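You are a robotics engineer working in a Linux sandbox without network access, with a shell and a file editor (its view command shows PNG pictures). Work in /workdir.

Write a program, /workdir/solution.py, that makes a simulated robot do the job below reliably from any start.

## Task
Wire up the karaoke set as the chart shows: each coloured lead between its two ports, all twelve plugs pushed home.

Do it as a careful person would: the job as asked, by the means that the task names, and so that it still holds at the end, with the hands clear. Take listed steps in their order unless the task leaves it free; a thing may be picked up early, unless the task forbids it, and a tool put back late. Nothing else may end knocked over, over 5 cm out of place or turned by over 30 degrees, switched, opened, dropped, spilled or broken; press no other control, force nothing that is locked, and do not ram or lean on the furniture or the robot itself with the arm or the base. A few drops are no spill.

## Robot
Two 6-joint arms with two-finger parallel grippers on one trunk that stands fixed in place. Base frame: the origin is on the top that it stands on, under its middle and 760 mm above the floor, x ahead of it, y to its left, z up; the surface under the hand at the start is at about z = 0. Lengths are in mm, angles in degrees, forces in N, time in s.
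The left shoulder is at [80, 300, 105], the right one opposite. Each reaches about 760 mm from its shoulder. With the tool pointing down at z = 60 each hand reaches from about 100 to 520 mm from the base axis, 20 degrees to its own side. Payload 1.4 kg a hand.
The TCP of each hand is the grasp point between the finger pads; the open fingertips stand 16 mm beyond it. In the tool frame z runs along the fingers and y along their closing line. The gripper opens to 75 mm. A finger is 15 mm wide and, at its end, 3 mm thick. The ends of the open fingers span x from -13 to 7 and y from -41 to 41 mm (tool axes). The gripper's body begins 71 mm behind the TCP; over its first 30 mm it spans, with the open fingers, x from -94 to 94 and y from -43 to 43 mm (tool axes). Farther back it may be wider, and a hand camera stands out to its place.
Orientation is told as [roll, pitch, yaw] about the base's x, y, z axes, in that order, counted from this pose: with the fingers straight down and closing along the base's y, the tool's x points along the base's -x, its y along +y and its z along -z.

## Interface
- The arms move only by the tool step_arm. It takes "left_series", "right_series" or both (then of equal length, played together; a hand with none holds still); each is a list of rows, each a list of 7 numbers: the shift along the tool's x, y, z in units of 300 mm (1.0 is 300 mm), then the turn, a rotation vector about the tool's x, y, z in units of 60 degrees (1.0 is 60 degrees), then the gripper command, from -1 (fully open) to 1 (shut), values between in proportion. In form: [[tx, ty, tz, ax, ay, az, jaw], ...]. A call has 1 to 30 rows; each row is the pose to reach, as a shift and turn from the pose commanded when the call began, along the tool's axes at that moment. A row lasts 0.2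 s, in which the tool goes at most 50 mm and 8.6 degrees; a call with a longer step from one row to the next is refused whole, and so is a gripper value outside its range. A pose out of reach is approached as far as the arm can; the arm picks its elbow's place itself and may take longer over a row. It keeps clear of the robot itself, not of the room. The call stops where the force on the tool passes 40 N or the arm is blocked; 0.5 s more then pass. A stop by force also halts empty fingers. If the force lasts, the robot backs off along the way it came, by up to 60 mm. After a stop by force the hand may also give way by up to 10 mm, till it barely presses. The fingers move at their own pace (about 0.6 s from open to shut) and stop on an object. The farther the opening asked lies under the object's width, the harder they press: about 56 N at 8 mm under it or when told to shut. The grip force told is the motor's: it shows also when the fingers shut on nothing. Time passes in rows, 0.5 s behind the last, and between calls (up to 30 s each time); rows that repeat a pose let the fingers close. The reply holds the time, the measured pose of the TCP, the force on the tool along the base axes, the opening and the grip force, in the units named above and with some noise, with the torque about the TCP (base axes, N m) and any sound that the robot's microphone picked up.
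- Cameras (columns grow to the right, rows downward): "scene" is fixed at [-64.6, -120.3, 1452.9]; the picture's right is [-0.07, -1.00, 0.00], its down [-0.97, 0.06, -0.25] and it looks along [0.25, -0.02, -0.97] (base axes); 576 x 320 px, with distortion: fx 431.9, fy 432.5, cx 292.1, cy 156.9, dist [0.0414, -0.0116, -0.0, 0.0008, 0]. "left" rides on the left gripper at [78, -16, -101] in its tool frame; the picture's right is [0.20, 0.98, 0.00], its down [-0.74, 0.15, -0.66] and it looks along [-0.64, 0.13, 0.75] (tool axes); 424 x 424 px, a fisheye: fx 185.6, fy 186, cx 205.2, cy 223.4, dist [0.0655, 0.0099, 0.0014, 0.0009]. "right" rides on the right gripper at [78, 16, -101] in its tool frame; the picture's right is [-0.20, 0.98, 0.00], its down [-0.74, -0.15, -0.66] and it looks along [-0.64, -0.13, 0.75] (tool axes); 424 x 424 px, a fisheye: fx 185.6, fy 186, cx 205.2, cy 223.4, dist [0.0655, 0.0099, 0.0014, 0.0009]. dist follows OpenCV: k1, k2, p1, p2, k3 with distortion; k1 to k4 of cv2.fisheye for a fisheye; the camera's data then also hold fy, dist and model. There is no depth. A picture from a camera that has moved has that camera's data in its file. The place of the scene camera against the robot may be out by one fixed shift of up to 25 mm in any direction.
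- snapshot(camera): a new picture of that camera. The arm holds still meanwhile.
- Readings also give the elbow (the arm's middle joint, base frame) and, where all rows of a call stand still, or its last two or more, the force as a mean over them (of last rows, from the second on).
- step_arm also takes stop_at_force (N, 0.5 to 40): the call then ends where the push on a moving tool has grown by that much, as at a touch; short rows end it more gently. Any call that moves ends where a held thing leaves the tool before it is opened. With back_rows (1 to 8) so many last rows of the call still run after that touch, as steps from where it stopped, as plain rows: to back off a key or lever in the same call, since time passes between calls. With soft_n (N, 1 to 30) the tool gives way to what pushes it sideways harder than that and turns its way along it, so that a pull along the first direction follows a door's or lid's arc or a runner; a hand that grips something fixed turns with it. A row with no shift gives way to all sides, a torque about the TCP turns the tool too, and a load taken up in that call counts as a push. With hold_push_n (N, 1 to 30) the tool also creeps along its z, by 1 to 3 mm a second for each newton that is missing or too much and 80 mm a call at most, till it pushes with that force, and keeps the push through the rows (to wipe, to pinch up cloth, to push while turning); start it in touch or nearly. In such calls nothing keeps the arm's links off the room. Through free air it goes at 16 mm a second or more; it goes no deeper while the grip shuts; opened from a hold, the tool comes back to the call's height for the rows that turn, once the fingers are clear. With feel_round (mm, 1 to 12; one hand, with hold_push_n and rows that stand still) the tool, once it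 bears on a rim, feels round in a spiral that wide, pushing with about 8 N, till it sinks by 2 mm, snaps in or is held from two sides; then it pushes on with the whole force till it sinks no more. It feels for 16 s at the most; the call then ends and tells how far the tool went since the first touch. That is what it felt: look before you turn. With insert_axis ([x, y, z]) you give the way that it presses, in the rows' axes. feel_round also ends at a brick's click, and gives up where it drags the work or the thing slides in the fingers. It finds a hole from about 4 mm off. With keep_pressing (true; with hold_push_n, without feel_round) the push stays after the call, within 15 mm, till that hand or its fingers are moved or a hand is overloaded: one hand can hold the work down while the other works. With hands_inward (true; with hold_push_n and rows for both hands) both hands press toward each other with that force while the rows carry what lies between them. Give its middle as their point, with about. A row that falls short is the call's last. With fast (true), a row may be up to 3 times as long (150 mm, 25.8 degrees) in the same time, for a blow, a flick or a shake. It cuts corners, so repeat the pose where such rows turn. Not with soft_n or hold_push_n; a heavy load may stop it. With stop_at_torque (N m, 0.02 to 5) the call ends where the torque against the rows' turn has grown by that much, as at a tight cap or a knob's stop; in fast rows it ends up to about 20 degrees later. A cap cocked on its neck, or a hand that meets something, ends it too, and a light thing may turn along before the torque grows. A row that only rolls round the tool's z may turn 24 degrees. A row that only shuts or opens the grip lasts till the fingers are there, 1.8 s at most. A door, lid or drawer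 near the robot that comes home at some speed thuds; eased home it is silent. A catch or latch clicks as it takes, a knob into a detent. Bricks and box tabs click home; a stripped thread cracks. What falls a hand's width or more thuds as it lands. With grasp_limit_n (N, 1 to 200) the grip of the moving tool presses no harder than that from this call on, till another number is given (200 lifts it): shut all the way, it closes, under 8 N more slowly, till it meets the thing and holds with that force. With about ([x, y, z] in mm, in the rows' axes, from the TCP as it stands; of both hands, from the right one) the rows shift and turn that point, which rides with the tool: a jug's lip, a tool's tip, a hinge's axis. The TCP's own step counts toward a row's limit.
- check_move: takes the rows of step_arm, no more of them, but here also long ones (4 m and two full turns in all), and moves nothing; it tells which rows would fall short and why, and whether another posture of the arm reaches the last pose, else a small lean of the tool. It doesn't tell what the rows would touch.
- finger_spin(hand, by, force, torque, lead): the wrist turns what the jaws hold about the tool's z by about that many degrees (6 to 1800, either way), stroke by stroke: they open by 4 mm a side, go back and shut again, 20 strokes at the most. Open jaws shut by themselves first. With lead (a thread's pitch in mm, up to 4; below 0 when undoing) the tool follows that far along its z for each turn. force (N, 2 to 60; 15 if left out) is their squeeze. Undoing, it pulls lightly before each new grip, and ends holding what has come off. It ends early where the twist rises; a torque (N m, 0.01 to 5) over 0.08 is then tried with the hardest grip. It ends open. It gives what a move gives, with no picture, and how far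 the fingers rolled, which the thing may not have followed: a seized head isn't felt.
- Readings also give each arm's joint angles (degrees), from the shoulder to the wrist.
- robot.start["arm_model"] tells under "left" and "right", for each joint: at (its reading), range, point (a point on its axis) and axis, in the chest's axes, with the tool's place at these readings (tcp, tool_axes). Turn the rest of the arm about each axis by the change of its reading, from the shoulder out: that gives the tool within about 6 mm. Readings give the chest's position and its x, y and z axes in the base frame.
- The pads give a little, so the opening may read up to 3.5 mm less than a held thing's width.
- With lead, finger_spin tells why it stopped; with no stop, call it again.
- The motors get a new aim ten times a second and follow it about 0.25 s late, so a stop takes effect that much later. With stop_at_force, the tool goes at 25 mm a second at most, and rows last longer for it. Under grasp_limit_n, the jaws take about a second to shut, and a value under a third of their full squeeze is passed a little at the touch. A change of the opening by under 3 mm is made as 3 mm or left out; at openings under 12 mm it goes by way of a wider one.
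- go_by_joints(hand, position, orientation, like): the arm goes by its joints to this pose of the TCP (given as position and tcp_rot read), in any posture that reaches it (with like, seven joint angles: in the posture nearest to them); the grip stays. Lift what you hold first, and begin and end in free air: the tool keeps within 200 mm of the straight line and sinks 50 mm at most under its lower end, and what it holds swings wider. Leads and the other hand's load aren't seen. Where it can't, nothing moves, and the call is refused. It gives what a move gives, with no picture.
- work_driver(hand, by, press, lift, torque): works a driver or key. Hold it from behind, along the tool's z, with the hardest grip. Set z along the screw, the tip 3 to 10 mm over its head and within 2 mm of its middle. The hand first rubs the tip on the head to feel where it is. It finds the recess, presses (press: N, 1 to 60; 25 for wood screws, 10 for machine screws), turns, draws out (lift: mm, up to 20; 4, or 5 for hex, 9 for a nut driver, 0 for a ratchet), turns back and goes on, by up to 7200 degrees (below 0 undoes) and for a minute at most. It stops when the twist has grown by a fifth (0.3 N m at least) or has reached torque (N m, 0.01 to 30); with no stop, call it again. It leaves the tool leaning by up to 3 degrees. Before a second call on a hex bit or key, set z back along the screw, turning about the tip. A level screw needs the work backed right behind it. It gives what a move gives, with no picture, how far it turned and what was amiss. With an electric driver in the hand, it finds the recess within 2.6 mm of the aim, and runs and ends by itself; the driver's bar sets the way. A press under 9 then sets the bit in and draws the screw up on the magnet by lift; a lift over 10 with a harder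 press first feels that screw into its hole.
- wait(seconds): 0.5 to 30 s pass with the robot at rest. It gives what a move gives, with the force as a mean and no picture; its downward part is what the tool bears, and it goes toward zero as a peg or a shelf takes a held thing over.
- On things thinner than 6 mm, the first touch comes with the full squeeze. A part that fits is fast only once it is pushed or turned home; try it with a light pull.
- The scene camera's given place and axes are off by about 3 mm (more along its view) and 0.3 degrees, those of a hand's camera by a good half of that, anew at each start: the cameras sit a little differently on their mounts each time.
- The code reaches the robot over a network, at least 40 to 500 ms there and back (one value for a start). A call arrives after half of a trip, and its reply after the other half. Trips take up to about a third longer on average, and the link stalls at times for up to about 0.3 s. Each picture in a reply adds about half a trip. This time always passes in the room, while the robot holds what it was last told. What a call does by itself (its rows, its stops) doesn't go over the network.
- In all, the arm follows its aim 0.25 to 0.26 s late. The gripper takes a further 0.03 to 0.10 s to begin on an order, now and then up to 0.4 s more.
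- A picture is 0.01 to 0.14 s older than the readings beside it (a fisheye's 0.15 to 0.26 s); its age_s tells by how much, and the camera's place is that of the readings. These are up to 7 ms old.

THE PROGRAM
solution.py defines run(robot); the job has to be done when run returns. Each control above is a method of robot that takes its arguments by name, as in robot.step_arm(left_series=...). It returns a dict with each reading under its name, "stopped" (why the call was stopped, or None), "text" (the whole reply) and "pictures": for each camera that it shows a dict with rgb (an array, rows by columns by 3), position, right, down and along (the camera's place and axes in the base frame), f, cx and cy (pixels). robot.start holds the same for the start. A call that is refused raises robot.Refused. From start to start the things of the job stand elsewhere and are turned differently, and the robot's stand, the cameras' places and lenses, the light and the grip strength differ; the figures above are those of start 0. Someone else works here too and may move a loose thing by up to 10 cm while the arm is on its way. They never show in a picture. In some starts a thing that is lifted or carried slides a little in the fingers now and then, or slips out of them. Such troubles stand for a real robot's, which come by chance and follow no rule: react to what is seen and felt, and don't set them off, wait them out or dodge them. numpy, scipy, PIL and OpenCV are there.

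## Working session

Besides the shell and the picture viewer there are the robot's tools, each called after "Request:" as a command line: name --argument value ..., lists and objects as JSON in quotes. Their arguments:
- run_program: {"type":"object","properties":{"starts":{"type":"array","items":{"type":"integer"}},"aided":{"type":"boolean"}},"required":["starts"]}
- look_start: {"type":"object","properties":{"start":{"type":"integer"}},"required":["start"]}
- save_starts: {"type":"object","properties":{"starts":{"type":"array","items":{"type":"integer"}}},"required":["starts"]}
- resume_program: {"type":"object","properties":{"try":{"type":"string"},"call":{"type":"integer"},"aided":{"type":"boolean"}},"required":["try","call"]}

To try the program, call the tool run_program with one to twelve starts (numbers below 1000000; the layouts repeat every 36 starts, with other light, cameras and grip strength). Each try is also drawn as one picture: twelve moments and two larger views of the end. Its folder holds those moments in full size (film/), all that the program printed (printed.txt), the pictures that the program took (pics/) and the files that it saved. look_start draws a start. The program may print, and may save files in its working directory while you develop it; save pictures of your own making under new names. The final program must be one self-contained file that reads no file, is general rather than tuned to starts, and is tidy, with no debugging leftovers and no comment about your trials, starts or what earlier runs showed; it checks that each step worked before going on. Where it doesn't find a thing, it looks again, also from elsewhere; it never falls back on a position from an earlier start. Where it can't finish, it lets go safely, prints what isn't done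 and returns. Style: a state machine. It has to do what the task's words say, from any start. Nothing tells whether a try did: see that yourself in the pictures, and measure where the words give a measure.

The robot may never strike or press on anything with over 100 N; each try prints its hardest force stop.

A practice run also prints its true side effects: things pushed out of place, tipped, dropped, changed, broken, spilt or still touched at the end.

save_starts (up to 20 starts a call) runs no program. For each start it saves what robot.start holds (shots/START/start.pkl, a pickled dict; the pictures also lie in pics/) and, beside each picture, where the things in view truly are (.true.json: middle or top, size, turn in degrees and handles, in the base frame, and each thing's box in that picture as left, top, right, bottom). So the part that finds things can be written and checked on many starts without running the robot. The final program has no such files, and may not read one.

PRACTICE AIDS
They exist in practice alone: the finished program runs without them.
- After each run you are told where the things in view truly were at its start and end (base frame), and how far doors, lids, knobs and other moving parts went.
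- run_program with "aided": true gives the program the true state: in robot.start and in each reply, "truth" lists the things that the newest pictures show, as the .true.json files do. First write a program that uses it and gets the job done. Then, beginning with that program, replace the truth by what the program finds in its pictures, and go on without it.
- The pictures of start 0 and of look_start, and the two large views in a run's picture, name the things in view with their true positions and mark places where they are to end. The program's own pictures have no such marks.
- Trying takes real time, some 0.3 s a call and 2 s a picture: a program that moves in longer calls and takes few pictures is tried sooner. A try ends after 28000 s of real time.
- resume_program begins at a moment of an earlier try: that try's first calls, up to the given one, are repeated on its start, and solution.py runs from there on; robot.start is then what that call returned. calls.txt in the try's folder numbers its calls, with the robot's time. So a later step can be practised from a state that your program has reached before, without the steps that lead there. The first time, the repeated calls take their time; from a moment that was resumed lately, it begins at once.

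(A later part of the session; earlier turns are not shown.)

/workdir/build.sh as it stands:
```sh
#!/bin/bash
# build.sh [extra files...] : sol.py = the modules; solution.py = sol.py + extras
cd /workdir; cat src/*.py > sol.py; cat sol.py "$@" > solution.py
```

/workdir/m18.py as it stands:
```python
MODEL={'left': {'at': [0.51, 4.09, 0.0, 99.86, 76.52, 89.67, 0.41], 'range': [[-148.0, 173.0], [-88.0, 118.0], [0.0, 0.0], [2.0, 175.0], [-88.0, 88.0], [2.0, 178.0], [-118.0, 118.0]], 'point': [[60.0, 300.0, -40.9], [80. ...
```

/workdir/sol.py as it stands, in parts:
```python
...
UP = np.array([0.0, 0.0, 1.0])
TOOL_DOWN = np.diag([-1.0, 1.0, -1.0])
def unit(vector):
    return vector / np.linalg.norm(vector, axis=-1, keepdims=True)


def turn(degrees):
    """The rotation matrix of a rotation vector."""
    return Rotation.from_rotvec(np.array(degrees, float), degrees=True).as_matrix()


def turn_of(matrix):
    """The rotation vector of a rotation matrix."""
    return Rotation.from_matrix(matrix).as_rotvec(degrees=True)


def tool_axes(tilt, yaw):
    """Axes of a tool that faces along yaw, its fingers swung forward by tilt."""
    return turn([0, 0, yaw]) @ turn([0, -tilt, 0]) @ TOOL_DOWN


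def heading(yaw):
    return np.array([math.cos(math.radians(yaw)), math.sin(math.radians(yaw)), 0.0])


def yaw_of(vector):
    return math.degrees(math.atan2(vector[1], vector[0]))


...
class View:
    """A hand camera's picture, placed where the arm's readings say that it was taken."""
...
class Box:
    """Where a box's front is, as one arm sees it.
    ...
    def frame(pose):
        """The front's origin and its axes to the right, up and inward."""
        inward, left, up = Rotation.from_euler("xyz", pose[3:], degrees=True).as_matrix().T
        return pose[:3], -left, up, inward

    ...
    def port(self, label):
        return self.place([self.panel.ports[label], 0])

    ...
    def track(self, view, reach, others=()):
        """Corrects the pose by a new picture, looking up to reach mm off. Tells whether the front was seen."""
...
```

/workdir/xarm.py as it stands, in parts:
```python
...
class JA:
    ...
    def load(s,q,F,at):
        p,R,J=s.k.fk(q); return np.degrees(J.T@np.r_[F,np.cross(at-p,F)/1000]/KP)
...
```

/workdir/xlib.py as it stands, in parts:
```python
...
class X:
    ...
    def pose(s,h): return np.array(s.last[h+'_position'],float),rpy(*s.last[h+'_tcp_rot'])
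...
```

Request:
resume_program --try "015_start18" --call 28

```text
start 18: the program ran to its end; ended at 223 s after 113 calls; force stops 0; side effects: kk red lead b is still touched; picture: runs/020_start18/film.png
truly, at the start (base frame, mm): blue lead middle [170.0, 43.0, 3.0]; blue plug middle [281.0, -175.0, 8.0], turned -90.0 degrees; blue plug middle [265.0, 266.0, 8.0], turned -89.0 degrees; yellow lead middle [171.0, 47.0, 5.0]; yellow plug middle [273.0, -129.0, 8.0], turned -90.0 degrees; yellow plug middle [240.0, 228.0, 8.0], turned -86.0 degrees; green lead middle [174.0, 54.0, 3.0]; green plug middle [241.0, -90.0, 8.0], turned -98.0 degrees; green plug middle [249.0, 180.0, 8.0], turned -98.0 degrees; purple lead middle [208.0, -460.0, 2.0]; purple plug middle [268.0, -320.0, 6.0], turned -86.0 degrees; purple plug middle [275.0, -593.0, 6.0], turned -87.0 degrees; red lead middle [201.0, -452.0, 2.0]; red plug middle [282.0, -275.0, 6.0], turned -90.0 degrees; red plug middle [282.0, -630.0, 6.0], turned -90.0 degrees; orange lead middle [133.0, -445.0, 3.0]
truly, at the end (base frame, mm): blue lead middle [170.0, 43.0, 3.0]; blue plug middle [281.0, -175.0, 8.0], turned -90.0 degrees; blue plug middle [265.0, 266.0, 8.0], turned -89.0 degrees; yellow lead middle [171.0, 47.0, 5.0]; yellow plug middle [273.0, -129.0, 8.0], turned -90.0 degrees; yellow plug middle [240.0, 228.0, 8.0], turned -86.0 degrees; green lead middle [174.0, 54.0, 3.0]; green plug middle [241.0, -90.0, 8.0], turned -98.0 degrees; green plug middle [249.0, 180.0, 8.0], turned -98.0 degrees; purple lead middle [208.0, -460.0, 2.0]; purple plug middle [268.0, -320.0, 6.0], turned -86.0 degrees; purple plug middle [275.0, -594.0, 6.0], turned -88.0 degrees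; red lead middle [236.0, -362.0, 11.0]; red plug middle [283.0, -269.0, 6.0], turned -119.0 degrees; red plug middle [412.0, -453.0, 38.0], turned -92.0 degrees; orange lead middle [133.0, -445.0, 3.0]
0 mean [ 0.01 -0.22  0.31  0.17  0.12 -0.18] sd [0.08 0.24 0.2  0.28 0.19 0.15] tcp sd [1.16 0.96 2.19] box sd [0.25 0.51 0.17 0.12 0.19 0.16]
1 mean [-0.12 -0.04  0.17  0.17  0.02 -0.25] sd [0.07 0.1  0.11 0.16 0.1  0.09] tcp sd [0.41 0.53 0.45] box sd [0.28 0.67 0.11 0.15 0.31 0.16]
2 mean [-0.12 -0.07  0.22  0.13  0.04 -0.27] sd [0.05 0.09 0.12 0.19 0.09 0.08] tcp sd [0.41 0.33 0.5 ] box sd [0.26 0.38 0.11 0.08 0.2  0.09]
3 mean [-0.13 -0.11  0.29 -0.05 -0.03 -0.17] sd [0.05 0.1  0.09 0.11 0.08 0.11] tcp sd [0.5  0.27 0.55] box sd [0.27 0.4  0.09 0.12 0.15 0.18]
```

```bash
cd /workdir && python3 - <<'EOF'
import pickle,json
L=pickle.load(open('runs/015_start18/log.pkl','rb'))
s=L[0][2]
print({k:(v if k not in('pictures','truth','arm_model','text') else type(v)) for k,v in s.items()})
print(s['arm_model'].keys(), s['text'][:1500])
print({k:(v if k!='rgb' else v.shape) for k,v in s['pictures']['right'].items()})
print(L[3][2].keys())
EOF
cat runs/013_start18/calls.txt | wc -l; grep -rn "out of reach\|fall short" runs/*/printed.txt | head -8 | cut -c1-400
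```

```text
{'stopped': None, 'text': <class 'str'>, 'clock': 0.0, 'left_position': [305.0, 296.8, 127.6], 'left_tcp_rot': [-0.3, 0.5, -0.1], 'left_wrist_force': [-1.1, 0.5, 0.6], 'left_moment': [0.01, 0.02, 0.04], 'left_width': 75.0, 'left_finger_force': 0.0, 'left_joint angles': [0.5, 4.1, 0.0, 99.9, 76.5, 89.7, 0.4], 'left_elbow': [99.2, 299.9, 368.0], 'right_position': [397.2, -296.7, 122.0], 'right_tcp_rot': [0.2, 1.4, 0.1], 'right_wrist_force': [0.0, 0.4, 1.0], 'right_moment': [-0.01, 0.01, -0.01], 'right_width': 75.0, 'right_finger_force': 0.1, 'right_joint angles': [0.4, 25.9, 0.0, 73.6, 81.9, 89.8, 0.4], 'right_elbow': [195.0, -299.0, 342.9], 'chest position': [0.1, -0.0, 104.8], 'chest axes': [[1.0, 0.0, 0.0], [0.0, 1.0, 0.0], [0.0, 0.0, 1.0]], 'truth': <class 'list'>, 'pictures': <class 'dict'>, 'arm_model': <class 'dict'>}
dict_keys(['left', 'right']) clock: 0.0
left_position: [305.0, 296.8, 127.6]
left_tcp_rot: [-0.3, 0.5, -0.1]
left_wrist_force: [-1.1, 0.5, 0.6]
left_moment: [0.01, 0.02, 0.04]
left_width: 75.0
left_finger_force: 0.0
left_joint angles: [0.5, 4.1, 0.0, 99.9, 76.5, 89.7, 0.4]
left_elbow: [99.2, 299.9, 368.0]
right_position: [397.2, -296.7, 122.0]
right_tcp_rot: [0.2, 1.4, 0.1]
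right_wrist_force: [0.0, 0.4, 1.0]
right_moment: [-0.01, 0.01, -0.01]
right_width: 75.0
right_finger_force: 0.1
right_joint angles: [0.4, 25.9, 0.0, 73.6, 81.9, 89.8, 0.4]
right_elbow: [195.0, -299.0, 342.9]
chest position: [0.1, -0.0, 104.8]
chest axes: [[1.0, 0.0, 0.0], [0.0, 1.0, 0.0], [0.0, 0.0, 1.0]]
{'position': array([ 321.6, -281. ,  225.5]), 'right': array([ 0.2   ,  0.9798, -0.0016]), 'down': array([ 0.7548, -0.153 ,  0.6378]), 'along': array([ 0.6247, -0.1288, -0.7702]), 'f': 185.6, 'cx': 205.2, 'cy': 223.4, 'fy': 186.0, 'dist': array([0.0655, 0.0099, 0.0014, 0.0009]), 'model': 'fisheye', 'age_s': 0.23, 'rgb': (424, 424, 3)}
dict_keys(['stopped', 'text', 'clock', 'left_position', 'left_tcp_rot', 'left_wrist_force', 'left_moment', 'left_width', 'left_finger_force', 'left_joint angles', 'left_elbow', 'right_position', 'right_tcp_rot', 'right_wrist_force', 'right_moment', 'right_width', 'right_finger_force', 'right_joint angles', 'right_elbow', "right joints allow a turn about the tool's z of", 'chest position', 'chest axes', 'truth', 'pictures'])
130
runs/007_start18/printed.txt:1:30 240 297 left hand would fall short: row 1 (row 1: the arm would meet the robot's body; short by 46.0 mm and 8.0 degrees; no clear posture reaches the last pose from here; it does with the tool turned by [-18.0, 21.0, -11.0] degrees about the base axes) ['stopped', 'text', 'left hand would fall short', 'pictures']
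runs/007_start18/printed.txt:2:30 200 297 left hand would fall short: row 1 (row 1: the arm would meet the robot's body; short by 59.0 mm and 10.0 degrees; no clear posture reaches the last pose from here; it does with the tool turned by [18.0, 21.0, 11.0] degrees about the base axes) 
runs/007_start18/printed.txt:3:30 200 250 left hand would fall short: row 1 (row 1: the arm would meet the robot's body; short by 20.0 mm and 4.0 degrees; no clear posture reaches the last pose from here; it does with the tool turned by [9.0, 11.0, 5.0] degrees about the base axes) 
runs/007_start18/printed.txt:6:40 240 297 left hand would fall short: row 1 (row 1: the arm would meet the robot's body; short by 55.0 mm and 14.0 degrees; no clear posture reaches the last pose from here; it does with the tool turned by [16.0, 21.0, 14.0] degrees about the base axes) 
runs/007_start18/printed.txt:7:40 200 297 left hand would fall short: row 1 (row 1: the arm would meet the robot's body; short by 65.0 mm and 16.0 degrees; no clear posture reaches the last pose from here) 
runs/007_start18/printed.txt:8:40 200 250 left hand would fall short: row 1 (row 1: the arm would meet the robot's body; short by 19.0 mm and 5.0 degrees; no clear posture reaches the last pose from here; it does with the tool turned by [0.0, 30.0, 0.0] degrees about the base axes) 
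runs/007_start18/printed.txt:9:40 200 200 left hand would fall short: row 1 (row 1: the arm would meet the robot's body; short by 16.0 mm and 5.0 degrees; no clear posture reaches the last pose from here; it does with the tool turned by [0.0, 15.0, 0.0] degrees about the base axes) 
runs/007_start18/printed.txt:11:45 240 297 left hand would fall short: row 1 (row 1: the arm would meet the robot's body; short by 59.0 mm and 16.0 degrees; no clear posture reaches the last pose from here; it does with the tool turned by [15.0, 21.0, 15.0] degrees about the base axes) 
```

```bash
cd /workdir && cat > src/50_arm.py <<'EOF'
# ---------------------------------------------------------------- the arms

DRIVEN_JOINTS = [0, 1, 3, 4, 5, 6]
JOINT_STIFFNESS = np.array([80.0, 80, 80, 10, 10, 10])  # N m per radian
DEAD_BAND = np.array([0.15, 0.33, -0.32, 0.55, 0.27, 0.2])  # degrees that friction lets each joint trail
WIGGLE = [4 * DEAD_BAND * (-1) ** row * (1 - row / 12) for row in range(12)] + [0 * DEAD_BAND] * 3
FULL_OPENING = 75.0
MOST_ROWS = 30


class Trouble(Exception):
    """A step did not work out."""


class Chain:
    """An arm's kinematics in the base frame."""

    def __init__(self, model, chest_position, chest_axes):
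        def pick(name):
            return np.array(model[name], float)[DRIVEN_JOINTS]

        chest_axes = np.array(chest_axes, float)
        self.rest, self.limits = pick("at"), pick("range")
        self.pivots, self.hinges = pick("point") @ chest_axes + chest_position, unit(pick("axis") @ chest_axes)
        self.position = np.array(model["tcp"]) @ chest_axes + chest_position
        self.axes = Rotation.from_matrix((np.array(model["tool_axes"]) @ chest_axes).T).as_matrix()

    def forward(self, joints):
        """The tool's position and axes, and the Jacobian in metres and radians."""
        rotation, shift, hinges, pivots = np.eye(3), np.zeros(3), [], []
        for hinge, pivot, angle in zip(self.hinges, self.pivots, np.radians(joints - self.rest)):
            hinges.append(rotation @ hinge)
            pivots.append(rotation @ pivot + shift)
            rotation = rotation @ cv2.Rodrigues(hinge * angle)[0]
            shift = pivots[-1] - rotation @ pivot
        position = rotation @ self.position + shift
        return position, rotation @ self.axes, np.hstack([np.cross(hinges, position - pivots) / 1000, hinges]).T

    def solve(self, position, axes, joints):
        """The joint angles for a pose that lie nearest to the given ones, or None."""
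        for _ in range(30):
            reached, turned, jacobian = self.forward(joints)
            miss = np.concatenate([(position - reached) / 1000, np.radians(turn_of(axes @ turned.T))])
            if np.linalg.norm(miss) < 1e-5:
                return joints
            step = np.degrees(np.linalg.lstsq(jacobian, miss, rcond=1e-4)[0])
            joints = joints + step * min(1.0, 25 / np.abs(step).max())
        return None

    def give(self, joints, force, point):
        """How far the aim has to lie beyond the joints for the tool to exert a force at a point."""
        position, _, jacobian = self.forward(joints)
        return np.degrees(jacobian.T @ np.concatenate([force, np.cross(point - position, force) / 1000]) / JOINT_STIFFNESS)


class Arm:
    """One arm. Its joints are soft, so it keeps apart where it is and where it has been told to be (its aim)."""

    def __init__(self, robot, side):
        self.robot, self.side, self.jaw = robot, side, -1.0
        self.chain = Chain(robot.start["arm_model"][side], robot.start["chest position"], robot.start["chest axes"])
        self._read(robot.start)
        self.aim, self.sag = self.joints, np.zeros(6)

    def _read(self, reply):
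        side = self.side
        self.position = np.array(reply[side + "_position"], float)
        self.axes = Rotation.from_euler("xyz", reply[side + "_tcp_rot"], degrees=True).as_matrix() @ TOOL_DOWN
        self.opening = reply[side + "_width"]
        self.force = np.array(reply.get(side + "_mean force", reply[side + "_wrist_force"]), float)
        self.heard = str(reply.get("heard", ""))
        self.joints = self.chain.solve(self.position, self.axes, np.array(reply[side + "_joint angles"])[DRIVEN_JOINTS])

    def _rows(self, poses):
        position, axes, _ = self.chain.forward(self.aim)
        return [[*map(float, (there - position) @ axes / 300), *map(float, turn_of(axes.T @ turned) / 60), self.jaw]
                for there, turned in poses]

    def follow(self, aims, **options):
        """Plays joint aims, one a row."""
        for first in range(0, len(aims), MOST_ROWS):
            part = aims[first:first + MOST_ROWS]
            rows = self._rows([self.chain.forward(aim)[:2] for aim in part])
            reply = self.robot.step_arm(**{self.side + "_series": rows}, **options)
            self._read(reply)
            self.aim = part[-1]
            if reply["stopped"] or "out of reach" in reply["text"]:
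                self.aim, self.sag = self.joints, np.zeros(6)
                raise Trouble(f"the {self.side} arm was stopped: {reply['stopped'] or 'out of reach'}")

    def _line(self, start, end, pace):
        """Joint aims along a straight line of the tool, pace mm apart."""
        (here, axes, _), (there, turned, _) = self.chain.forward(start), self.chain.forward(end)
        swing = turn_of(turned @ axes.T)
        count = max(1, math.ceil(np.linalg.norm(there - here) / pace), math.ceil(np.linalg.norm(swing) / 7))
        aims = [start]
        for share in np.arange(1, count + 1) / count:
            aims.append(self._solve(here + share * (there - here), turn(share * swing) @ axes, aims[-1]))
        return aims[1:]

    def _solve(self, position, axes, near):
        joints = self.chain.solve(position, axes, near)
        if joints is None:
            raise Trouble(f"the {self.side} arm cannot reach {np.round(position)}")
        return joints

    def move(self, *poses, pace=35, exact=False):
        """Goes through poses in free air. To end exactly, a dying wiggle frees the joints from their friction."""
        aims, joints = [self.aim], self.joints
        for position, axes in poses:
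            joints = self._solve(position, axes, joints)
            aims += self._line(aims[-1], joints + self.sag, pace)
        self.follow(aims[1:] + [aims[-1] + wiggle for wiggle in (WIGGLE if exact else WIGGLE[-2:])])
        if exact:
            self.sag = self.aim - self.joints

    def press(self, position, axes, force, point, wiggle=1.0):
        """Makes for a nearby pose and, once there, exerts a force at a point."""
        joints = self._solve(position, axes, self.joints)
        aim = joints + self.sag + self.chain.give(joints, force, point)
        self.follow(self._line(self.aim, aim, 8) + [aim + wiggle * offset for offset in WIGGLE])

    def relax(self):
        self.press(self.position, self.axes, np.zeros(3), self.position, wiggle=0.5)

    def grip(self, opening):
        self.jaw = float(np.clip(1 - 2 * opening / FULL_OPENING, -1, 1))
        self.follow([self.aim])

    def look(self):
        return View(self.robot.snapshot(camera=self.side)["pictures"][self.side], self.position, self.axes, self.opening)


EOF
cat > devlog.py <<'EOF'
import pickle
np.set_printoptions(precision=1,suppress=True,linewidth=200)
class Logged:
    def __init__(s,robot,model=None):
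        s.r=robot; s.start=dict(robot.start); s.Refused=robot.Refused; s.log=[('start',{},robot.start)]; s.truth=robot.start.get('truth')
        if 'arm_model' not in s.start: s.start['arm_model']=model
    def __getattr__(s,n):
        def f(**k):
            o=getattr(s.r,n)(**k); s.log.append((n,k,o))
            if o.get('truth') is not None and n=='snapshot': s.truth=o['truth']
            return o
        return f
    def save(s): pickle.dump(s.log,open('log.pkl','wb'))
EOF
cat > xd2.py <<'EOF'
def tplug(r,arm,name,near=None):
    v=arm.look(); c=[t for t in r.truth if t['name']==name+' plug']
    t=min(c,key=lambda t:np.linalg.norm(np.array(t['centre'])-(arm.position if near is None else near)))
    return v,np.array(t['centre']),heading(t['yaw']+90)*np.sin(np.radians(t['tilt']))-UP*np.cos(np.radians(t['tilt'])),t['size'][2]
def xpick(r,arm,name,at,yaw,tilt,D=33):
    R=tool_axes(tilt,yaw); L=56 if name in('red','purple') else 72; d=heading(yaw)
    g=np.array([*at,20.])+d*(L/2-(L-42)-D); arm.grip(30)
    arm.move((g+70*UP,R)); arm.move((g+12*UP,R),exact=True)
    for k in range(8):
        arm.move((arm.position*[0,0,1]+(g*[1,1,0])-3*(k+1)*UP*(k>2)-3*UP,R))
        if arm.force[2]>4: break
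    print('down',arm.position,arm.force)
    arm.grip(0); arm.move((arm.position+50*UP,R),exact=True); print('held',arm.opening)
def xinsert(r,arm,name,box,lab,tilt,down=0,fmax=20,dF=1.,off=(0,0,0)):
    v,c,ax,L=tplug(r,arm,name); pin=L-42
    # tip in the tool frame from the true plug axis; TCP sits 33 behind the body's front
    n=box.inward; R=tool_axes(tilt,yaw_of(n)); tip=R.T@(n*(33+pin)+(-11.3 if pin<20 else -12.3)*UP)
    arm.move((box.port(lab)-25*n-R@tip+10*UP,R),exact=True); box.track(arm.look(),16); box.track(arm.look(),6)
    n=unit(box.inward*[1,1,0]); R=tool_axes(tilt,yaw_of(n)); s=np.cross(UP,n)
    return xpush(r,arm,box,lab,tip+np.array(off),R,pin,down,fmax,dF)
def xpush(r,arm,box,lab,tip,R,pin,down=0,fmax=20,dF=1.,servo=(8,4,3)):
    n=unit(box.inward*[1,1,0]); s=np.cross(UP,n)
    def see(tag):
        box.covariance=box.covariance+np.diag([9,2,2,0,0,.3]); ok=box.track(arm.look(),8); e=box.port(lab)-arm.position-arm.axes@tip
        print(tag,'gap %.1f side %.1f up %.1f'%(e@n,e@s,e[2]),'box',box.pose[:3]-b0,'%.1f'%box.pose[5],'f',arm.force,'rot',turn_of(arm.axes@R.T),arm.heard,'' if ok else 'LOST'); return e@n
    b0=box.pose[:3].copy()
    for g in servo:
        arm.move((box.port(lab)-g*n-R@tip,R),exact=True); gap=see('servo')
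    F=1.; t0=arm.position+arm.axes@tip; b0=box.pose[:3].copy()
    for k in range(40):
        t=arm.position+arm.axes@tip
        base=box.port(lab)-n*gap if gap>-2 else t
        arm.press(base+2*n-R@tip,R,F*n-UP*down*(gap<-3)*min(1,F/6),t)
        g=see('F%.1f'%F); t1=arm.position+arm.axes@tip
        if 'snap' in arm.heard or F>fmax or (t1-t0)@n>pin+22: break
        if (t1-t)@n<1.5: F+=dF
        gap=g
    arm.relax(); arm.relax(); see('relaxed')
def xleave(arm):
    arm.grip(30); p=arm.position; arm.move((p-arm.axes[:,2]*35,arm.axes),(p-arm.axes[:,2]*35+[-30,0,50],arm.axes))
EOF
cat > e16.py <<'EOF'
def run(robot):
    r=Logged(robot,MODEL); arm=Arm(r,'right'); arm.jaw=1.
    try:
        b=Box('MUSIC',[457.5,-425.2,32.7,-2,0,.4]); b.track(arm.look(),6)
        R=tool_axes(45,-1.4); tip=R.T@np.array([45.3,-.9,-11.0])
        xpush(r,arm,b,'R',tip,tool_axes(45,0),14,down=1); xleave(arm)
    finally: r.save()
EOF
./build.sh devlog.py m18.py xd2.py e16.py
```

```text
(no output)
```

Request:
resume_program --try "015_start18" --call 28

```text
start 18: the program ran to its end; ended at 126 s after 48 calls; force stops 0; side effects: none; picture: runs/021_start18/film.png
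truly, at the start (base frame, mm): blue lead middle [170.0, 43.0, 3.0]; blue plug middle [281.0, -175.0, 8.0], turned -90.0 degrees; blue plug middle [265.0, 266.0, 8.0], turned -89.0 degrees; yellow lead middle [171.0, 47.0, 5.0]; yellow plug middle [273.0, -129.0, 8.0], turned -90.0 degrees; yellow plug middle [240.0, 228.0, 8.0], turned -86.0 degrees; green lead middle [174.0, 54.0, 3.0]; green plug middle [241.0, -90.0, 8.0], turned -98.0 degrees; green plug middle [249.0, 180.0, 8.0], turned -98.0 degrees; purple lead middle [208.0, -460.0, 2.0]; purple plug middle [268.0, -320.0, 6.0], turned -86.0 degrees; purple plug middle [275.0, -593.0, 6.0], turned -87.0 degrees; red lead middle [201.0, -452.0, 2.0]; red plug middle [282.0, -275.0, 6.0], turned -90.0 degrees; red plug middle [282.0, -630.0, 6.0], turned -90.0 degrees; orange lead middle [133.0, -445.0, 3.0]
truly, at the end (base frame, mm): blue lead middle [170.0, 43.0, 3.0]; blue plug middle [281.0, -175.0, 8.0], turned -90.0 degrees; blue plug middle [265.0, 266.0, 8.0], turned -89.0 degrees; yellow lead middle [171.0, 47.0, 5.0]; yellow plug middle [273.0, -129.0, 8.0], turned -90.0 degrees; yellow plug middle [240.0, 228.0, 8.0], turned -86.0 degrees; green lead middle [174.0, 54.0, 3.0]; green plug middle [241.0, -90.0, 8.0], turned -98.0 degrees; green plug middle [249.0, 180.0, 8.0], turned -98.0 degrees; purple lead middle [208.0, -460.0, 2.0]; purple plug middle [268.0, -320.0, 6.0], turned -86.0 degrees; red lead middle [272.0, -366.0, 8.0]; red plug middle [283.0, -269.0, 6.0], turned -119.0 degrees; red plug middle [462.0, -461.0, 30.0], turned -89.0 degrees; orange lead middle [133.0, -445.0, 3.0]; orange plug middle [245.0, -229.0, 8.0], turned -92.0 degrees
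servo gap 6.1 side -1.1 up 0.7 box [-0.5 -0.5 -0.1] 0.2 f [ 0.2 -0.3 -0.3] rot [-0.2  0.2 -0.2]  
servo gap 3.9 side -0.6 up -0.2 box [-0.5 -1.1 -0.2] 0.1 f [-0.7  0.6 -0.2] rot [ 0.1 -0.1  0.1]  
servo gap 2.4 side 1.1 up -0.3 box [-0.6 -1.  -0.4] -0.0 f [-1.5  0.9 -0.6] rot [-0.1 -0.2  0. ]  
F1.0 gap -0.6 side -0.3 up -1.5 box [0.4 0.1 0.3] -0.0 f [ 0.  -0.3  0.4] rot [-0.2 -0.2  0.1]  
F1.0 gap -2.8 side 0.4 up -0.2 box [0.6 1.2 0.6] 0.3 f [ 0.2 -0.7  0.4] rot [-0.1  0.1  0.1]  
F1.0 gap -3.3 side 0.1 up 0.0 box [0.6 1.1 0.3] 0.3 f [-1.1 -0.3  0.6] rot [ 0.1  0.4 -0.1]  
F2.0 gap -4.1 side -0.1 up 0.0 box [0.7 1.2 0.2] 0.1 f [-4.4  1.2  0.6] rot [0.  0.4 0. ]  
F3.0 gap -4.7 side 0.3 up 0.6 box [1.  1.8 0.7] 0.2 f [-3.7 -0.6  1. ] rot [0.1 0.3 0.1]  
F4.0 gap -4.9 side 0.1 up 0.5 box [1.2 1.6 0.6] 0.3 f [-6.5  1.1  1. ] rot [ 0.2  0.2 -0.1]  
F5.0 gap -5.4 side 0.1 up 0.1 box [1.4 1.8 0.7] 0.4 f [-5.5 -0.6  1.2] rot [0.  0.3 0. ]  
F6.0 gap -7.6 side 0.0 up 0.5 box [1.3 1.7 1.1] 0.2 f [-5.5 -0.1  1.1] rot [-0.1 -0.   0. ]  
F6.0 gap -7.2 side 0.0 up 0.6 box [2.  1.9 1. ] 0.4 f [-5.3 -1.2  2. ] rot [0.1 0.3 0. ]  
F7.0 gap -7.7 side 0.5 up 0.3 box [1.9 2.2 1.1] 0.5 f [-6.2  0.1  1.4] rot [0.1 0.2 0.1]  
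F8.0 gap -8.3 side 0.3 up 0.2 box [1.8 2.1 1.1] 0.3 f [-7.9  0.2  2.1] rot [0.  0.4 0. ]  
F9.0 gap -8.2 side 0.3 up -0.1 box [2.2 2.2 1.2] 0.4 f [-8.4 -0.2  1.1] rot [0.1 0.4 0. ]  
F10.0 gap -8.3 side 0.6 up 0.1 box [2.8 2.4 1.4] 0.6 f [-7.9 -1.6  1.7] rot [0.1 0.3 0.1]  
F11.0 gap -9.5 side 0.1 up 0.2 box [4.  0.3 1.7] 1.2 f [-11.4   0.6  -0.3] rot [-0.4 -0.2 -0.1]  
F11.0 gap -9.4 side 0.1 up 0.2 box [ 5.8 -1.3  1.7] 1.9 f [-10.1  -0.1   0.4] rot [-0.6  0.1  0. ]  
F11.0 gap -9.7 side 0.3 up 0.6 box [ 6.9 -2.1  1.9] 2.4 f [-10.2  -1.1   0.2] rot [-0.4  0.1  0.2]  
F11.0 gap -9.8 side -0.1 up 0.5 box [15.3 -3.9  2.2] 3.2 f [-7.9  0.2 -3.5] rot [-1.2 -1.   0.7]  
F11.0 gap -9.9 side 0.3 up 0.6 box [25.7 -4.3  2.5] 4.1 f [-5.2 -1.1 -4.4] rot [-1.2 -1.3  1.1]  
relaxed gap -9.9 side 0.0 up 0.4 box [23.5 -6.6  0.4] 3.6 f [ 0.1 -0.2 -0.7] rot [-1.6 -0.5  1. ]
```

```bash
cd /workdir && sed -i 's/v,c,ax,L=tplug(r,arm,name); pin=L-42/pin=14 if name in ("red","purple") else 30/; s/n=box.inward; R=tool_axes(tilt,yaw_of(n)); tip=R.T@(n\*(33+pin)+(-11.3 if pin<20 else -12.3)\*UP)/n=box.inward; R=tool_axes(tilt,yaw_of(n)); tip=R.T@(n*(32+pin)+(-11.0 if pin<20 else -10.0)*UP)/' xd2.py && cat > e17.py <<'EOF'
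def B(n):
    x,y,a={'LEFT':(438.4,182.8,-.6),'MICS':(423.4,28.6,0),'MIXER':(358.5,-201.3,-.3),'MUSIC':(455.1,-426,-.5),'RIGHT':(461.3,-582.1,-10.1)}[n]; return Box(n,[x,y,30,0,0,a])
def run(robot):
    r=Logged(robot,MODEL); arm=Arm(r,'right'); L=Arm(r,'left')
    try:
        arm.move(([300,-297,150],tool_axes(20,0)),([260,-560,130],tool_axes(30,0)))
        print('ORANGE SPK'); xpick(r,arm,'orange',(227,-669),-2,47); xinsert(r,arm,'orange',B('RIGHT'),'IN',47,down=1,dF=1.5); xleave(arm)
        print('PURPLE MIXER'); arm.move(([300,-580,130],tool_axes(30,0))); xpick(r,arm,'purple',(275,-593),3,45); arm.move(([280,-400,110],tool_axes(45,0)),([300,-230,100],tool_axes(45,0))); xinsert(r,arm,'purple',B('MIXER'),'MUSIC L',45,down=1,dF=1.5); xleave(arm)
        print('GREEN MICS'); L.move(([280,200,140],tool_axes(20,0))); xpick(r,L,'green',(249,180),-8,38); xinsert(r,L,'green',B('MICS'),'B',38,down=1,dF=1.5); xleave(L)
    finally: r.save()
EOF
./build.sh devlog.py m18.py xd2.py e17.py
```

```text
(no output)
```

Request:
run_program --starts '[18]' --aided true

```text
start 18: the program crashed; ended at 243 s after 118 calls; force stops 0; side effects: none; picture: runs/022_start18/film.png
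truly, at the start (base frame, mm): blue lead middle [170.0, 43.0, 3.0]; blue plug middle [281.0, -175.0, 8.0], turned -90.0 degrees; blue plug middle [265.0, 266.0, 8.0], turned -89.0 degrees; yellow lead middle [171.0, 47.0, 5.0]; yellow plug middle [273.0, -129.0, 8.0], turned -90.0 degrees; yellow plug middle [240.0, 228.0, 8.0], turned -86.0 degrees; green lead middle [174.0, 54.0, 3.0]; green plug middle [241.0, -90.0, 8.0], turned -98.0 degrees; green plug middle [249.0, 180.0, 8.0], turned -98.0 degrees; purple lead middle [208.0, -460.0, 2.0]; purple plug middle [268.0, -320.0, 6.0], turned -86.0 degrees; purple plug middle [275.0, -593.0, 6.0], turned -87.0 degrees; red lead middle [201.0, -452.0, 2.0]; red plug middle [282.0, -275.0, 6.0], turned -90.0 degrees; red plug middle [282.0, -630.0, 6.0], turned -90.0 degrees; orange lead middle [133.0, -445.0, 3.0]
truly, at the end (base frame, mm): blue lead middle [170.0, 43.0, 3.0]; blue plug middle [281.0, -175.0, 8.0], turned -90.0 degrees; blue plug middle [265.0, 266.0, 8.0], turned -89.0 degrees; yellow lead middle [171.0, 47.0, 5.0]; yellow plug middle [273.0, -129.0, 8.0], turned -90.0 degrees; yellow plug middle [240.0, 228.0, 8.0], turned -86.0 degrees; green lead middle [174.0, 54.0, 3.0]; green plug middle [241.0, -90.0, 8.0], turned -98.0 degrees; green plug middle [249.0, 180.0, 8.0], turned -98.0 degrees; purple lead middle [239.0, -296.0, 15.0]; purple plug middle [278.0, -307.0, 6.0], turned -125.0 degrees; purple plug middle [343.0, -220.0, 30.0], turned -89.0 degrees; red lead middle [196.0, -445.0, 2.0]; red plug middle [282.0, -275.0, 6.0], turned -92.0 degrees; red plug middle [282.0, -629.0, 6.0], turned -96.0 degrees; orange lead middle [250.0, -398.0, 7.0]
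5 -0.3] 0.9 f [ 1.3  0.3 -0.1] rot [-0.1 -0.1  0. ]  
F1.0 gap -3.0 side -0.6 up -6.0 box [-0.1  0.  -0.2] 0.9 f [ 0.5 -0.3 -0.6] rot [ 0.2 -1.3 -0.3]  
F1.0 gap -3.1 side -0.1 up -4.7 box [ 0.6 -0.3 -0. ] 0.8 f [-0.8 -0.6 -0.5] rot [-0.3  0.2 -0.1]  
F2.5 gap -2.9 side 0.6 up -3.5 box [ 1.1 -1.5  0.3] 0.6 f [-0.9  0.9  0.5] rot [-0.1  0.3 -0.1]  
F4.0 gap -3.0 side 0.4 up -3.3 box [ 1.5 -2.1  0.5] 0.4 f [-3.6  0.1  1.4] rot [-0.1  0.2 -0.1]  
F5.5 gap -3.3 side 0.3 up -3.2 box [ 2.  -2.2  0.7] 0.4 f [-6.   0.1  0.9] rot [0.1 0.1 0.3]  
F7.0 gap -5.0 side 0.6 up -0.4 box [ 2.  -2.1  0.9] 0.4 f [-3.3  1.6 -1.6] rot [0.3 0.2 0.1]  
F7.0 gap -10.0 side -0.1 up -0.2 box [ 2.  -2.3  0.9] 0.4 f [-2.5  0.7 -3.9] rot [ 0.5 -0.6 -0.1]  
F7.0 gap -11.6 side 0.3 up -0.3 box [ 2.  -2.3  0.7] 0.4 f [-7.3  0.  -0.5] rot [0.1 0.  0.1]  
F8.5 gap -12.0 side -0.1 up -0.2 box [ 2.4 -2.4  0.9] 0.4 f [-7.3  0.8  1. ] rot [ 0.1 -0.1  0.1]  
F10.0 gap -12.4 side 0.4 up 0.2 box [ 2.8 -2.5  1.1] 0.3 f [-11.8  -0.8   1.5] rot [-0.1  0.1  0. ]  
F11.5 gap -13.8 side 0.0 up -0.1 box [ 3.2 -2.8  1.3] 0.3 f [-11.2  -0.1  -0. ] rot [ 0.2 -0.1  0. ]  
F11.5 gap -16.0 side 0.3 up 0.1 box [ 3.  -2.7  1.4] 0.3 f [-10.3   0.1   0.2] rot [ 0.2 -0.2  0. ] snap 
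relaxed gap -16.1 side -0.1 up 0.1 box [ 0.3 -0.8 -0.4] 0.8 f [-0.1 -0.6 -1.3] rot [0.8 0.2 0.4]  
GREEN MICS
Traceback (most recent call last):
  File "solution.py", line 619, in run
    print('GREEN MICS'); L.move(([280,200,140],tool_axes(20,0))); xpick(r,L,'green',(249,180),-8,38); xinsert(r,L,'green',B('MICS'),'B',38,down=1,dF=1.5); xleave(L)
                                                                  ~~~~~^^^^^^^^^^^^^^^^^^^^^^^^^^^^^
  File "solution.py", line 578, in xpick
    arm.move((g+70*UP,R)); arm.move((g+12*UP,R),exact=True)
                           ~~~~~~~~^^^^^^^^^^^^^^^^^^^^^^^^
  File "solution.py", line 536, in move
    self.follow(aims[1:] + [aims[-1] + wiggle for wiggle in (WIGGLE if exact else WIGGLE[-2:])])
    ~~~~~~~~~~~^^^^^^^^^^^^^^^^^^^^^^^^^^^^^^^^^^^^^^^^^^^^^^^^^^^^^^^^^^^^^^^^^^^^^^^^^^^^^^^^^
  File "solution.py", line 512, in follow
    raise Trouble(f"the {self.side} arm was stopped: {reply['stopped'] or 'out of reach'}")
<run_path>.Trouble: the left arm was stopped: out of reach
```

```bash
cd /workdir && cat runs/022_start18/printed.txt | cut -c1-150
```

```text
ORANGE SPK
down [ 200.5 -668.4   20.9] [-3.5  0.7  8.4]
held 13.9
servo gap -1.6 side -0.4 up 6.2 box [-9.6  2.   5.5] -4.0 f [-1.1  1.1 -0.3] rot [0.2 0.1 0. ]  
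servo gap 10.0 side -1.4 up 0.2 box [-3.8 -0.5  5.6] -4.2 f [ 0.9 -1.4 -0.1] rot [0.1 0.1 0.1]  
servo gap 4.6 side 0.2 up -0.9 box [-2.4 -1.7  5.4] -4.4 f [ 0.8 -0.8  0.2] rot [-0.3 -0.3 -0.1]  
F1.0 gap -1.0 side -0.2 up -4.0 box [-0.1 -0.6  0.1] -4.5 f [ 0.   0.4 -0.6] rot [-0.6 -0.8  0.4]  
F1.0 gap -5.1 side -0.2 up -2.4 box [ 0.6 -0.9  0.3] -4.9 f [ 2.1 -1.7  0.1] rot [-0.2 -0.5  0.3]  
F1.0 gap -5.9 side -1.1 up -1.2 box [ 1.5 -0.6  0.5] -5.4 f [-0.2  0.4 -0.3] rot [0.2 0.2 0.1]  
F1.0 gap -7.9 side -0.7 up -0.7 box [ 2.1 -0.   0.2] -5.9 f [-1.9  1.1 -1.1] rot [-0.   0.2  0.2]  
F1.0 gap -11.1 side -0.8 up -1.0 box [ 1.9 -0.5  0.1] -6.6 f [-1.5  2.  -0.2] rot [-0.1  0.   0. ]  
F1.0 gap -13.0 side -0.4 up -0.8 box [ 1.7 -0.1  0. ] -7.1 f [ 0.9 -1.8  0.7] rot [0.1 0.3 0.1]  
F1.0 gap -13.4 side -0.2 up -0.9 box [ 2.2  1.  -0.1] -7.3 f [-0.5 -0.6  0.5] rot [ 0.2  0.2 -0.1]  
F2.5 gap -13.9 side -0.5 up -1.0 box [ 2.6  1.2 -0. ] -7.5 f [-2.4 -0.   1.4] rot [0.3 0.1 0.1]  
F4.0 gap -14.1 side -0.1 up -0.8 box [3.2 1.6 0. ] -7.5 f [-4.8  2.1 -0.4] rot [ 0.2  0.1 -0.1]  
F5.5 gap -14.9 side 0.0 up -0.4 box [3.5 1.7 0.3] -7.5 f [-4.5  0.4  0.8] rot [ 0.3  0.1 -0. ]  
F7.0 gap -15.3 side -0.4 up 0.2 box [4.2 1.7 0.7] -7.4 f [-7.3  0.9  0.4] rot [0.4 0.  0.2]  
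F8.5 gap -18.7 side -0.7 up -0.1 box [4.8 1.6 0.9] -7.0 f [-8.7  3.4 -0.6] rot [-0.2 -0.3  0.3]  
F8.5 gap -20.0 side -0.4 up 0.6 box [5.9 1.7 0.9] -6.5 f [-8.7  0.9 -0.4] rot [ 0.  -0.1  0.2]  
F8.5 gap -21.9 side -0.8 up 1.2 box [4.5 1.5 1. ] -7.2 f [-8.6  0.4  0.5] rot [0.3 0.3 0.2]  
F10.0 gap -22.6 side -0.7 up 0.9 box [5.1 1.8 1.1] -7.8 f [-9.9  2.6  0.8] rot [-0.  -0.   0.2]  
F11.5 gap -23.8 side -0.3 up 1.2 box [5.3 2.1 1.3] -8.0 f [-11.7   1.6   1.5] rot [-0.1  0.1  0.3]  
F13.0 gap -23.8 side -0.4 up 1.5 box [6.4 2.1 1.7] -8.0 f [-11.3   1.1   1.2] rot [0.1 0.1 0.3]  
F14.5 gap -27.0 side -0.3 up 0.9 box [7.1 2.3 1.7] -7.6 f [-11.8   1.5   0.3] rot [-0.1 -0.3  0.3]  
F14.5 gap -32.0 side -0.5 up 1.3 box [6.8 2.1 1.9] -7.6 f [-13.    2.2  -0.1] rot [-0.5 -0.2  0.4]  
F14.5 gap -32.9 side -0.7 up 1.3 box [14.4  2.4  2.3] -7.1 f [-11.9   3.   -2.3] rot [-0.2 -0.7  0.6] snap 
relaxed gap -33.2 side -0.2 up 1.3 box [10.7  0.2 -0.1] -7.5 f [-0.9  0.9 -1.2] rot [0.1 0.1 0.1]  
PURPLE MIXER
down [ 255.3 -593.7   20. ] [-1.4  0.9  4.8]
held 10.5
servo gap 9.1 side -0.6 up 0.3 box [ 0.4 -1.4 -0.3] 0.7 f [ 0.4  0.3 -1.2] rot [-0.1  0.1  0. ]  
servo gap 3.2 side 0.0 up -0.2 box [ 0.4 -1.1 -0.5] 0.8 f [-0.7 -0.5 -0.9] rot [ 0.1  0.1 -0. ]  
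servo gap 3.2 side -0.2 up 0.0 box [ 0.2 -0.5 -0.3] 0.9 f [ 1.3  0.3 -0.1] rot [-0.1 -0.1  0. ]  
F1.0 gap -3.0 side -0.6 up -6.0 box [-0.1  0.  -0.2] 0.9 f [ 0.5 -0.3 -0.6] rot [ 0.2 -1.3 -0.3]  
F1.0 gap -3.1 side -0.1 up -4.7 box [ 0.6 -0.3 -0. ] 0.8 f [-0.8 -0.6 -0.5] rot [-0.3  0.2 -0.1]  
F2.5 gap -2.9 side 0.6 up -3.5 box [ 1.1 -1.5  0.3] 0.6 f [-0.9  0.9  0.5] rot [-0.1  0.3 -0.1]  
F4.0 gap -3.0 side 0.4 up -3.3 box [ 1.5 -2.1  0.5] 0.4 f [-3.6  0.1  1.4] rot [-0.1  0.2 -0.1]  
F5.5 gap -3.3 side 0.3 up -3.2 box [ 2.  -2.2  0.7] 0.4 f [-6.   0.1  0.9] rot [0.1 0.1 0.3]  
F7.0 gap -5.0 side 0.6 up -0.4 box [ 2.  -2.1  0.9] 0.4 f [-3.3  1.6 -1.6] rot [0.3 0.2 0.1]  
F7.0 gap -10.0 side -0.1 up -0.2 box [ 2.  -2.3  0.9] 0.4 f [-2.5  0.7 -3.9] rot [ 0.5 -0.6 -0.1]  
F7.0 gap -11.6 side 0.3 up -0.3 box [ 2.  -2.3  0.7] 0.4 f [-7.3  0.  -0.5] rot [0.1 0.  0.1]  
F8.5 gap -12.0 side -0.1 up -0.2 box [ 2.4 -2.4  0.9] 0.4 f [-7.3  0.8  1. ] rot [ 0.1 -0.1  0.1]  
F10.0 gap -12.4 side 0.4 up 0.2 box [ 2.8 -2.5  1.1] 0.3 f [-11.8  -0.8   1.5] rot [-0.1  0.1  0. ]  
F11.5 gap -13.8 side 0.0 up -0.1 box [ 3.2 -2.8  1.3] 0.3 f [-11.2  -0.1  -0. ] rot [ 0.2 -0.1  0. ]  
F11.5 gap -16.0 side 0.3 up 0.1 box [ 3.  -2.7  1.4] 0.3 f [-10.3   0.1   0.2] rot [ 0.2 -0.2  0. ] snap 
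relaxed gap -16.1 side -0.1 up 0.1 box [ 0.3 -0.8 -0.4] 0.8 f [-0.1 -0.6 -1.3] rot [0.8 0.2 0.4]  
GREEN MICS
Traceback (most recent call last):
  File "solution.py", line 619, in run
    print('GREEN MICS'); L.move(([280,200,140],tool_axes(20,0))); xpick(r,L,'green',(249,180),-8,38); xinsert(r,L,'green',B('MICS'),'B',38,down=1,dF=1
                                                                  ~~~~~^^^^^^^^^^^^^^^^^^^^^^^^^^^^^
  File "solution.py", line 578, in xpick
    arm.move((g+70*UP,R)); arm.move((g+12*UP,R),exact=True)
                           ~~~~~~~~^^^^^^^^^^^^^^^^^^^^^^^^
  File "solution.py", line 536, in move
    self.follow(aims[1:] + [aims[-1] + wiggle for wiggle in (WIGGLE if exact else WIGGLE[-2:])])
    ~~~~~~~~~~~^^^^^^^^^^^^^^^^^^^^^^^^^^^^^^^^^^^^^^^^^^^^^^^^^^^^^^^^^^^^^^^^^^^^^^^^^^^^^^^^^
  File "solution.py", line 512, in follow
    raise Trouble(f"the {self.side} arm was stopped: {reply['stopped'] or 'out of reach'}")
<run_path>.Trouble: the left arm was stopped: out of reach
```

```bash
cd /workdir && cat >> xd2.py <<'EOF'
class Ins:
    def __init__(s,arm,box,lab,tip,R):
        s.arm,s.box,s.lab,s.tip,s.R=arm,box,lab,tip,R; s.n=unit(box.inward*[1,1,0]); s.s=np.cross(UP,s.n); s.b0=box.pose[:3].copy()
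    def t(s): return s.arm.position+s.arm.axes@s.tip
    def see(s,tag):
        arm,box=s.arm,s.box
        box.covariance=box.covariance+np.diag([25,4,4,0,0,.5]); ok=box.track(arm.look(),16); e=box.port(s.lab)-s.t()
        print(tag,'gap %.1f side %.1f up %.1f'%(e@s.n,e@s.s,e[2]),'box',box.pose[:3]-s.b0,'%.1f'%box.pose[5],'f',arm.force,'rot',turn_of(arm.axes@s.R.T),arm.heard,'' if ok else 'LOST'); s.gap=e@s.n; return s.gap
    def enter(s,gaps=(8,4,3,-3,-7)):
        for g in gaps:
            if g<0: s.arm.press(s.box.port(s.lab)-g*s.n-s.R@s.tip,s.R,np.zeros(3),s.t())
            else: s.arm.move((s.box.port(s.lab)-g*s.n-s.R@s.tip,s.R),exact=True)
            s.see('to %d'%g)
    def push(s,F,R=None,wiggle=1.,tag=''):
        R=s.R if R is None else R; t=s.t()
        s.arm.press(t+2*s.n-R@s.tip,R,F*s.n,t,wiggle); return s.see('F%.1f'%F+tag)
EOF
cat > e18.py <<'EOF'
def run(robot):
    r=Logged(robot,MODEL); arm=Arm(r,'right'); arm.jaw=1.
    try:
        b=Box('MUSIC',[457.5,-425.2,32.7,-2,0,.4]); b.track(arm.look(),6)
        R=tool_axes(45,-1.4); tip=R.T@np.array([45.3,-.9,-11.0]); I=Ins(arm,b,'R',tip,tool_axes(45,0)); I.enter()
        for F in (2,4,6): I.push(F)
        for dp,dy in [(0,0),(1,0),(-1,0),(0,1),(0,-1),(2,0),(-2,0),(0,2),(0,-2),(0,0)]:
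            I.push(8.5,turn([0,dp,dy])@I.R,tag=' %d %d'%(dp,dy))
            if 'snap' in arm.heard or (b.pose[:3]-I.b0)[0]>15: break
        arm.relax(); I.see('relaxed')
    finally: r.save()
EOF
./build.sh devlog.py m18.py xd2.py e18.py
```

```text
(no output)
```

Request:
resume_program --try "015_start18" --call 28

```text
start 18: the program ran to its end; ended at 107 s after 39 calls; force stops 0; side effects: kk red lead b is still touched; picture: runs/023_start18/film.png
truly, at the start (base frame, mm): blue lead middle [170.0, 43.0, 3.0]; blue plug middle [281.0, -175.0, 8.0], turned -90.0 degrees; blue plug middle [265.0, 266.0, 8.0], turned -89.0 degrees; yellow lead middle [171.0, 47.0, 5.0]; yellow plug middle [273.0, -129.0, 8.0], turned -90.0 degrees; yellow plug middle [240.0, 228.0, 8.0], turned -86.0 degrees; green lead middle [174.0, 54.0, 3.0]; green plug middle [241.0, -90.0, 8.0], turned -98.0 degrees; green plug middle [249.0, 180.0, 8.0], turned -98.0 degrees; purple lead middle [208.0, -460.0, 2.0]; purple plug middle [268.0, -320.0, 6.0], turned -86.0 degrees; purple plug middle [275.0, -593.0, 6.0], turned -87.0 degrees; red lead middle [201.0, -452.0, 2.0]; red plug middle [282.0, -275.0, 6.0], turned -90.0 degrees; red plug middle [282.0, -630.0, 6.0], turned -90.0 degrees; orange lead middle [133.0, -445.0, 3.0]
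truly, at the end (base frame, mm): blue lead middle [170.0, 43.0, 3.0]; blue plug middle [281.0, -175.0, 8.0], turned -90.0 degrees; blue plug middle [265.0, 266.0, 8.0], turned -89.0 degrees; yellow lead middle [171.0, 47.0, 5.0]; yellow plug middle [273.0, -129.0, 8.0], turned -90.0 degrees; yellow plug middle [240.0, 228.0, 8.0], turned -86.0 degrees; green lead middle [174.0, 54.0, 3.0]; green plug middle [241.0, -90.0, 8.0], turned -98.0 degrees; green plug middle [249.0, 180.0, 8.0], turned -98.0 degrees; purple lead middle [208.0, -460.0, 2.0]; purple plug middle [268.0, -320.0, 6.0], turned -86.0 degrees; purple plug middle [275.0, -593.0, 6.0], turned -87.0 degrees; red lead middle [245.0, -363.0, 6.0]; red plug middle [283.0, -269.0, 6.0], turned -119.0 degrees; red plug middle [427.0, -450.0, 16.0], turned -91.0 degrees; orange lead middle [133.0, -445.0, 3.0]
to 8 gap 5.5 side -0.9 up 1.3 box [-0.4 -0.6  0.2] 0.2 f [ 1.6 -1.   0.5] rot [-0.3  0.1 -0.1]  
to 4 gap 3.4 side -0.3 up -0.9 box [-0.6 -1.1 -0. ] 0.0 f [ 0.9 -0.5  0.2] rot [ 0.  -0.2  0. ]  
to 3 gap 3.4 side 1.0 up -0.2 box [-0.5 -0.4 -0.2] -0.1 f [ 0.1 -0.5  0.8] rot [0.1 0.  0.1]  
to -3 gap -0.2 side -1.4 up 2.7 box [-0.7 -1.1 -0.1] -0.2 f [ 0.8 -0.2 -0.1] rot [ 0.1  0.7 -0.3]  
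to -7 gap -0.4 side -0.5 up 6.0 box [-0.5 -0.2 -0.1] -0.2 f [-0.7  0.1 -0.5] rot [ 0.5  1.6 -0.4]  
F2.0 gap -0.2 side -0.9 up 8.3 box [0.1 0.6 0.4] -0.0 f [-2.1  0.   0. ] rot [ 0.3  0.5 -0.1]  
F4.0 gap -0.3 side -1.0 up 9.5 box [0.4 0.9 0.6] 0.3 f [-5.5  1.  -0.5] rot [ 0.1  0.3 -0.1]  
F6.0 gap -0.7 side -1.0 up 10.7 box [0.6 1.2 1.1] 0.2 f [-6.3  0.6  0.9] rot [ 0.1  0.4 -0.1]  
F8.5 0 0 gap -0.8 side -0.9 up 10.9 box [0.8 1.3 1.5] 0.3 f [-10.3  -0.1   1.2] rot [ 0.2  0.3 -0.1]  
F8.5 1 0 gap -0.2 side -1.0 up 10.6 box [1.6 1.4 1.4] 0.3 f [-9.5 -0.2  0.8] rot [ 0.1  1.3 -0.2]  
F8.5 -1 0 gap -0.8 side -0.8 up 10.8 box [0.9 1.6 1.4] 0.1 f [-8.3 -0.5  1.3] rot [ 0.1 -0.6 -0.3]  
F8.5 0 1 gap -0.8 side -1.1 up 11.2 box [1.  1.4 1.3] 0.2 f [-10.   -0.4   0.7] rot [0.1 0.4 0.7]  
F8.5 0 -1 gap -1.0 side -0.9 up 11.9 box [1.  1.4 1.6] 0.2 f [-8.4  0.2  0.3] rot [ 0.2  0.5 -1.2]  
F8.5 2 0 gap -0.8 side -0.9 up 11.9 box [1.3 1.2 1.2] 0.1 f [-8.7  0.3  1.1] rot [ 0.   2.5 -0.2]  
F8.5 -2 0 gap -1.1 side -0.8 up 13.7 box [0.8 1.4 1.5] -0.0 f [-9.4 -0.7  0.2] rot [ 0.1 -1.4 -0.2]  
F8.5 0 2 gap -0.9 side -1.1 up 13.9 box [1.2 1.3 1.5] 0.2 f [-6.8 -0.6  1. ] rot [0.3 0.5 1.8]  
F8.5 0 -2 gap -1.0 side -0.9 up 15.2 box [1.1 1.5 1.8] 0.3 f [-9.1 -0.5 -0.2] rot [ 0.1  0.4 -2.2]  
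F8.5 0 0 gap -1.0 side -0.9 up 15.2 box [1.  1.5 1.4] 0.2 f [-9.5  0.5  0.2] rot [ 0.   0.5 -0.1]  
relaxed gap -1.0 side -3.0 up 14.9 box [-0.8 -0.6 -0. ] -0.1 f [-1.1  0.4  0.3] rot [ 0.1  1.  -0.4]
```

```bash
cd /workdir && cat >> xd2.py <<'EOF'
def enter2(s):
    arm=s.arm; P=lambda g,a=0,b=0: s.box.port(s.lab)-g*s.n+a*s.s+b*UP-s.R@s.tip
    for g in (8,4,3,1.5):
        arm.move((P(g),s.R),exact=True); s.see('to %d'%g)
    arm.press(P(0),s.R,0.*s.n,s.t()); s.see('touch')
    for k,(a,b) in enumerate([(0,0),(0,0),(0,0),(1.2,0),(0,1.2),(-1.2,0),(0,-1.2),(2,1),(0,2.4),(-2,1),(-2,-1),(0,-2.4),(2,-1)]):
        arm.press(P(s.gap,a,b),s.R,min(1+k,3.5)*s.n,s.t()); g=s.see('search %.1f %.1f'%(a,b))
        if g<-4.5: return True
    raise Trouble('no hole')
Ins.enter=enter2
EOF
sed -i 's/for F in (2,4,6): I.push(F)/for F in (4,6): I.push(F)/' e18.py; sed -i 's/s.arm.press(t+2\*s.n-R@s.tip,R,F\*s.n,t,wiggle)/s.arm.press(t-R@s.tip,R,F*s.n,t,wiggle)/' xd2.py
./build.sh devlog.py m18.py xd2.py e18.py
```

```text
(no output)
```

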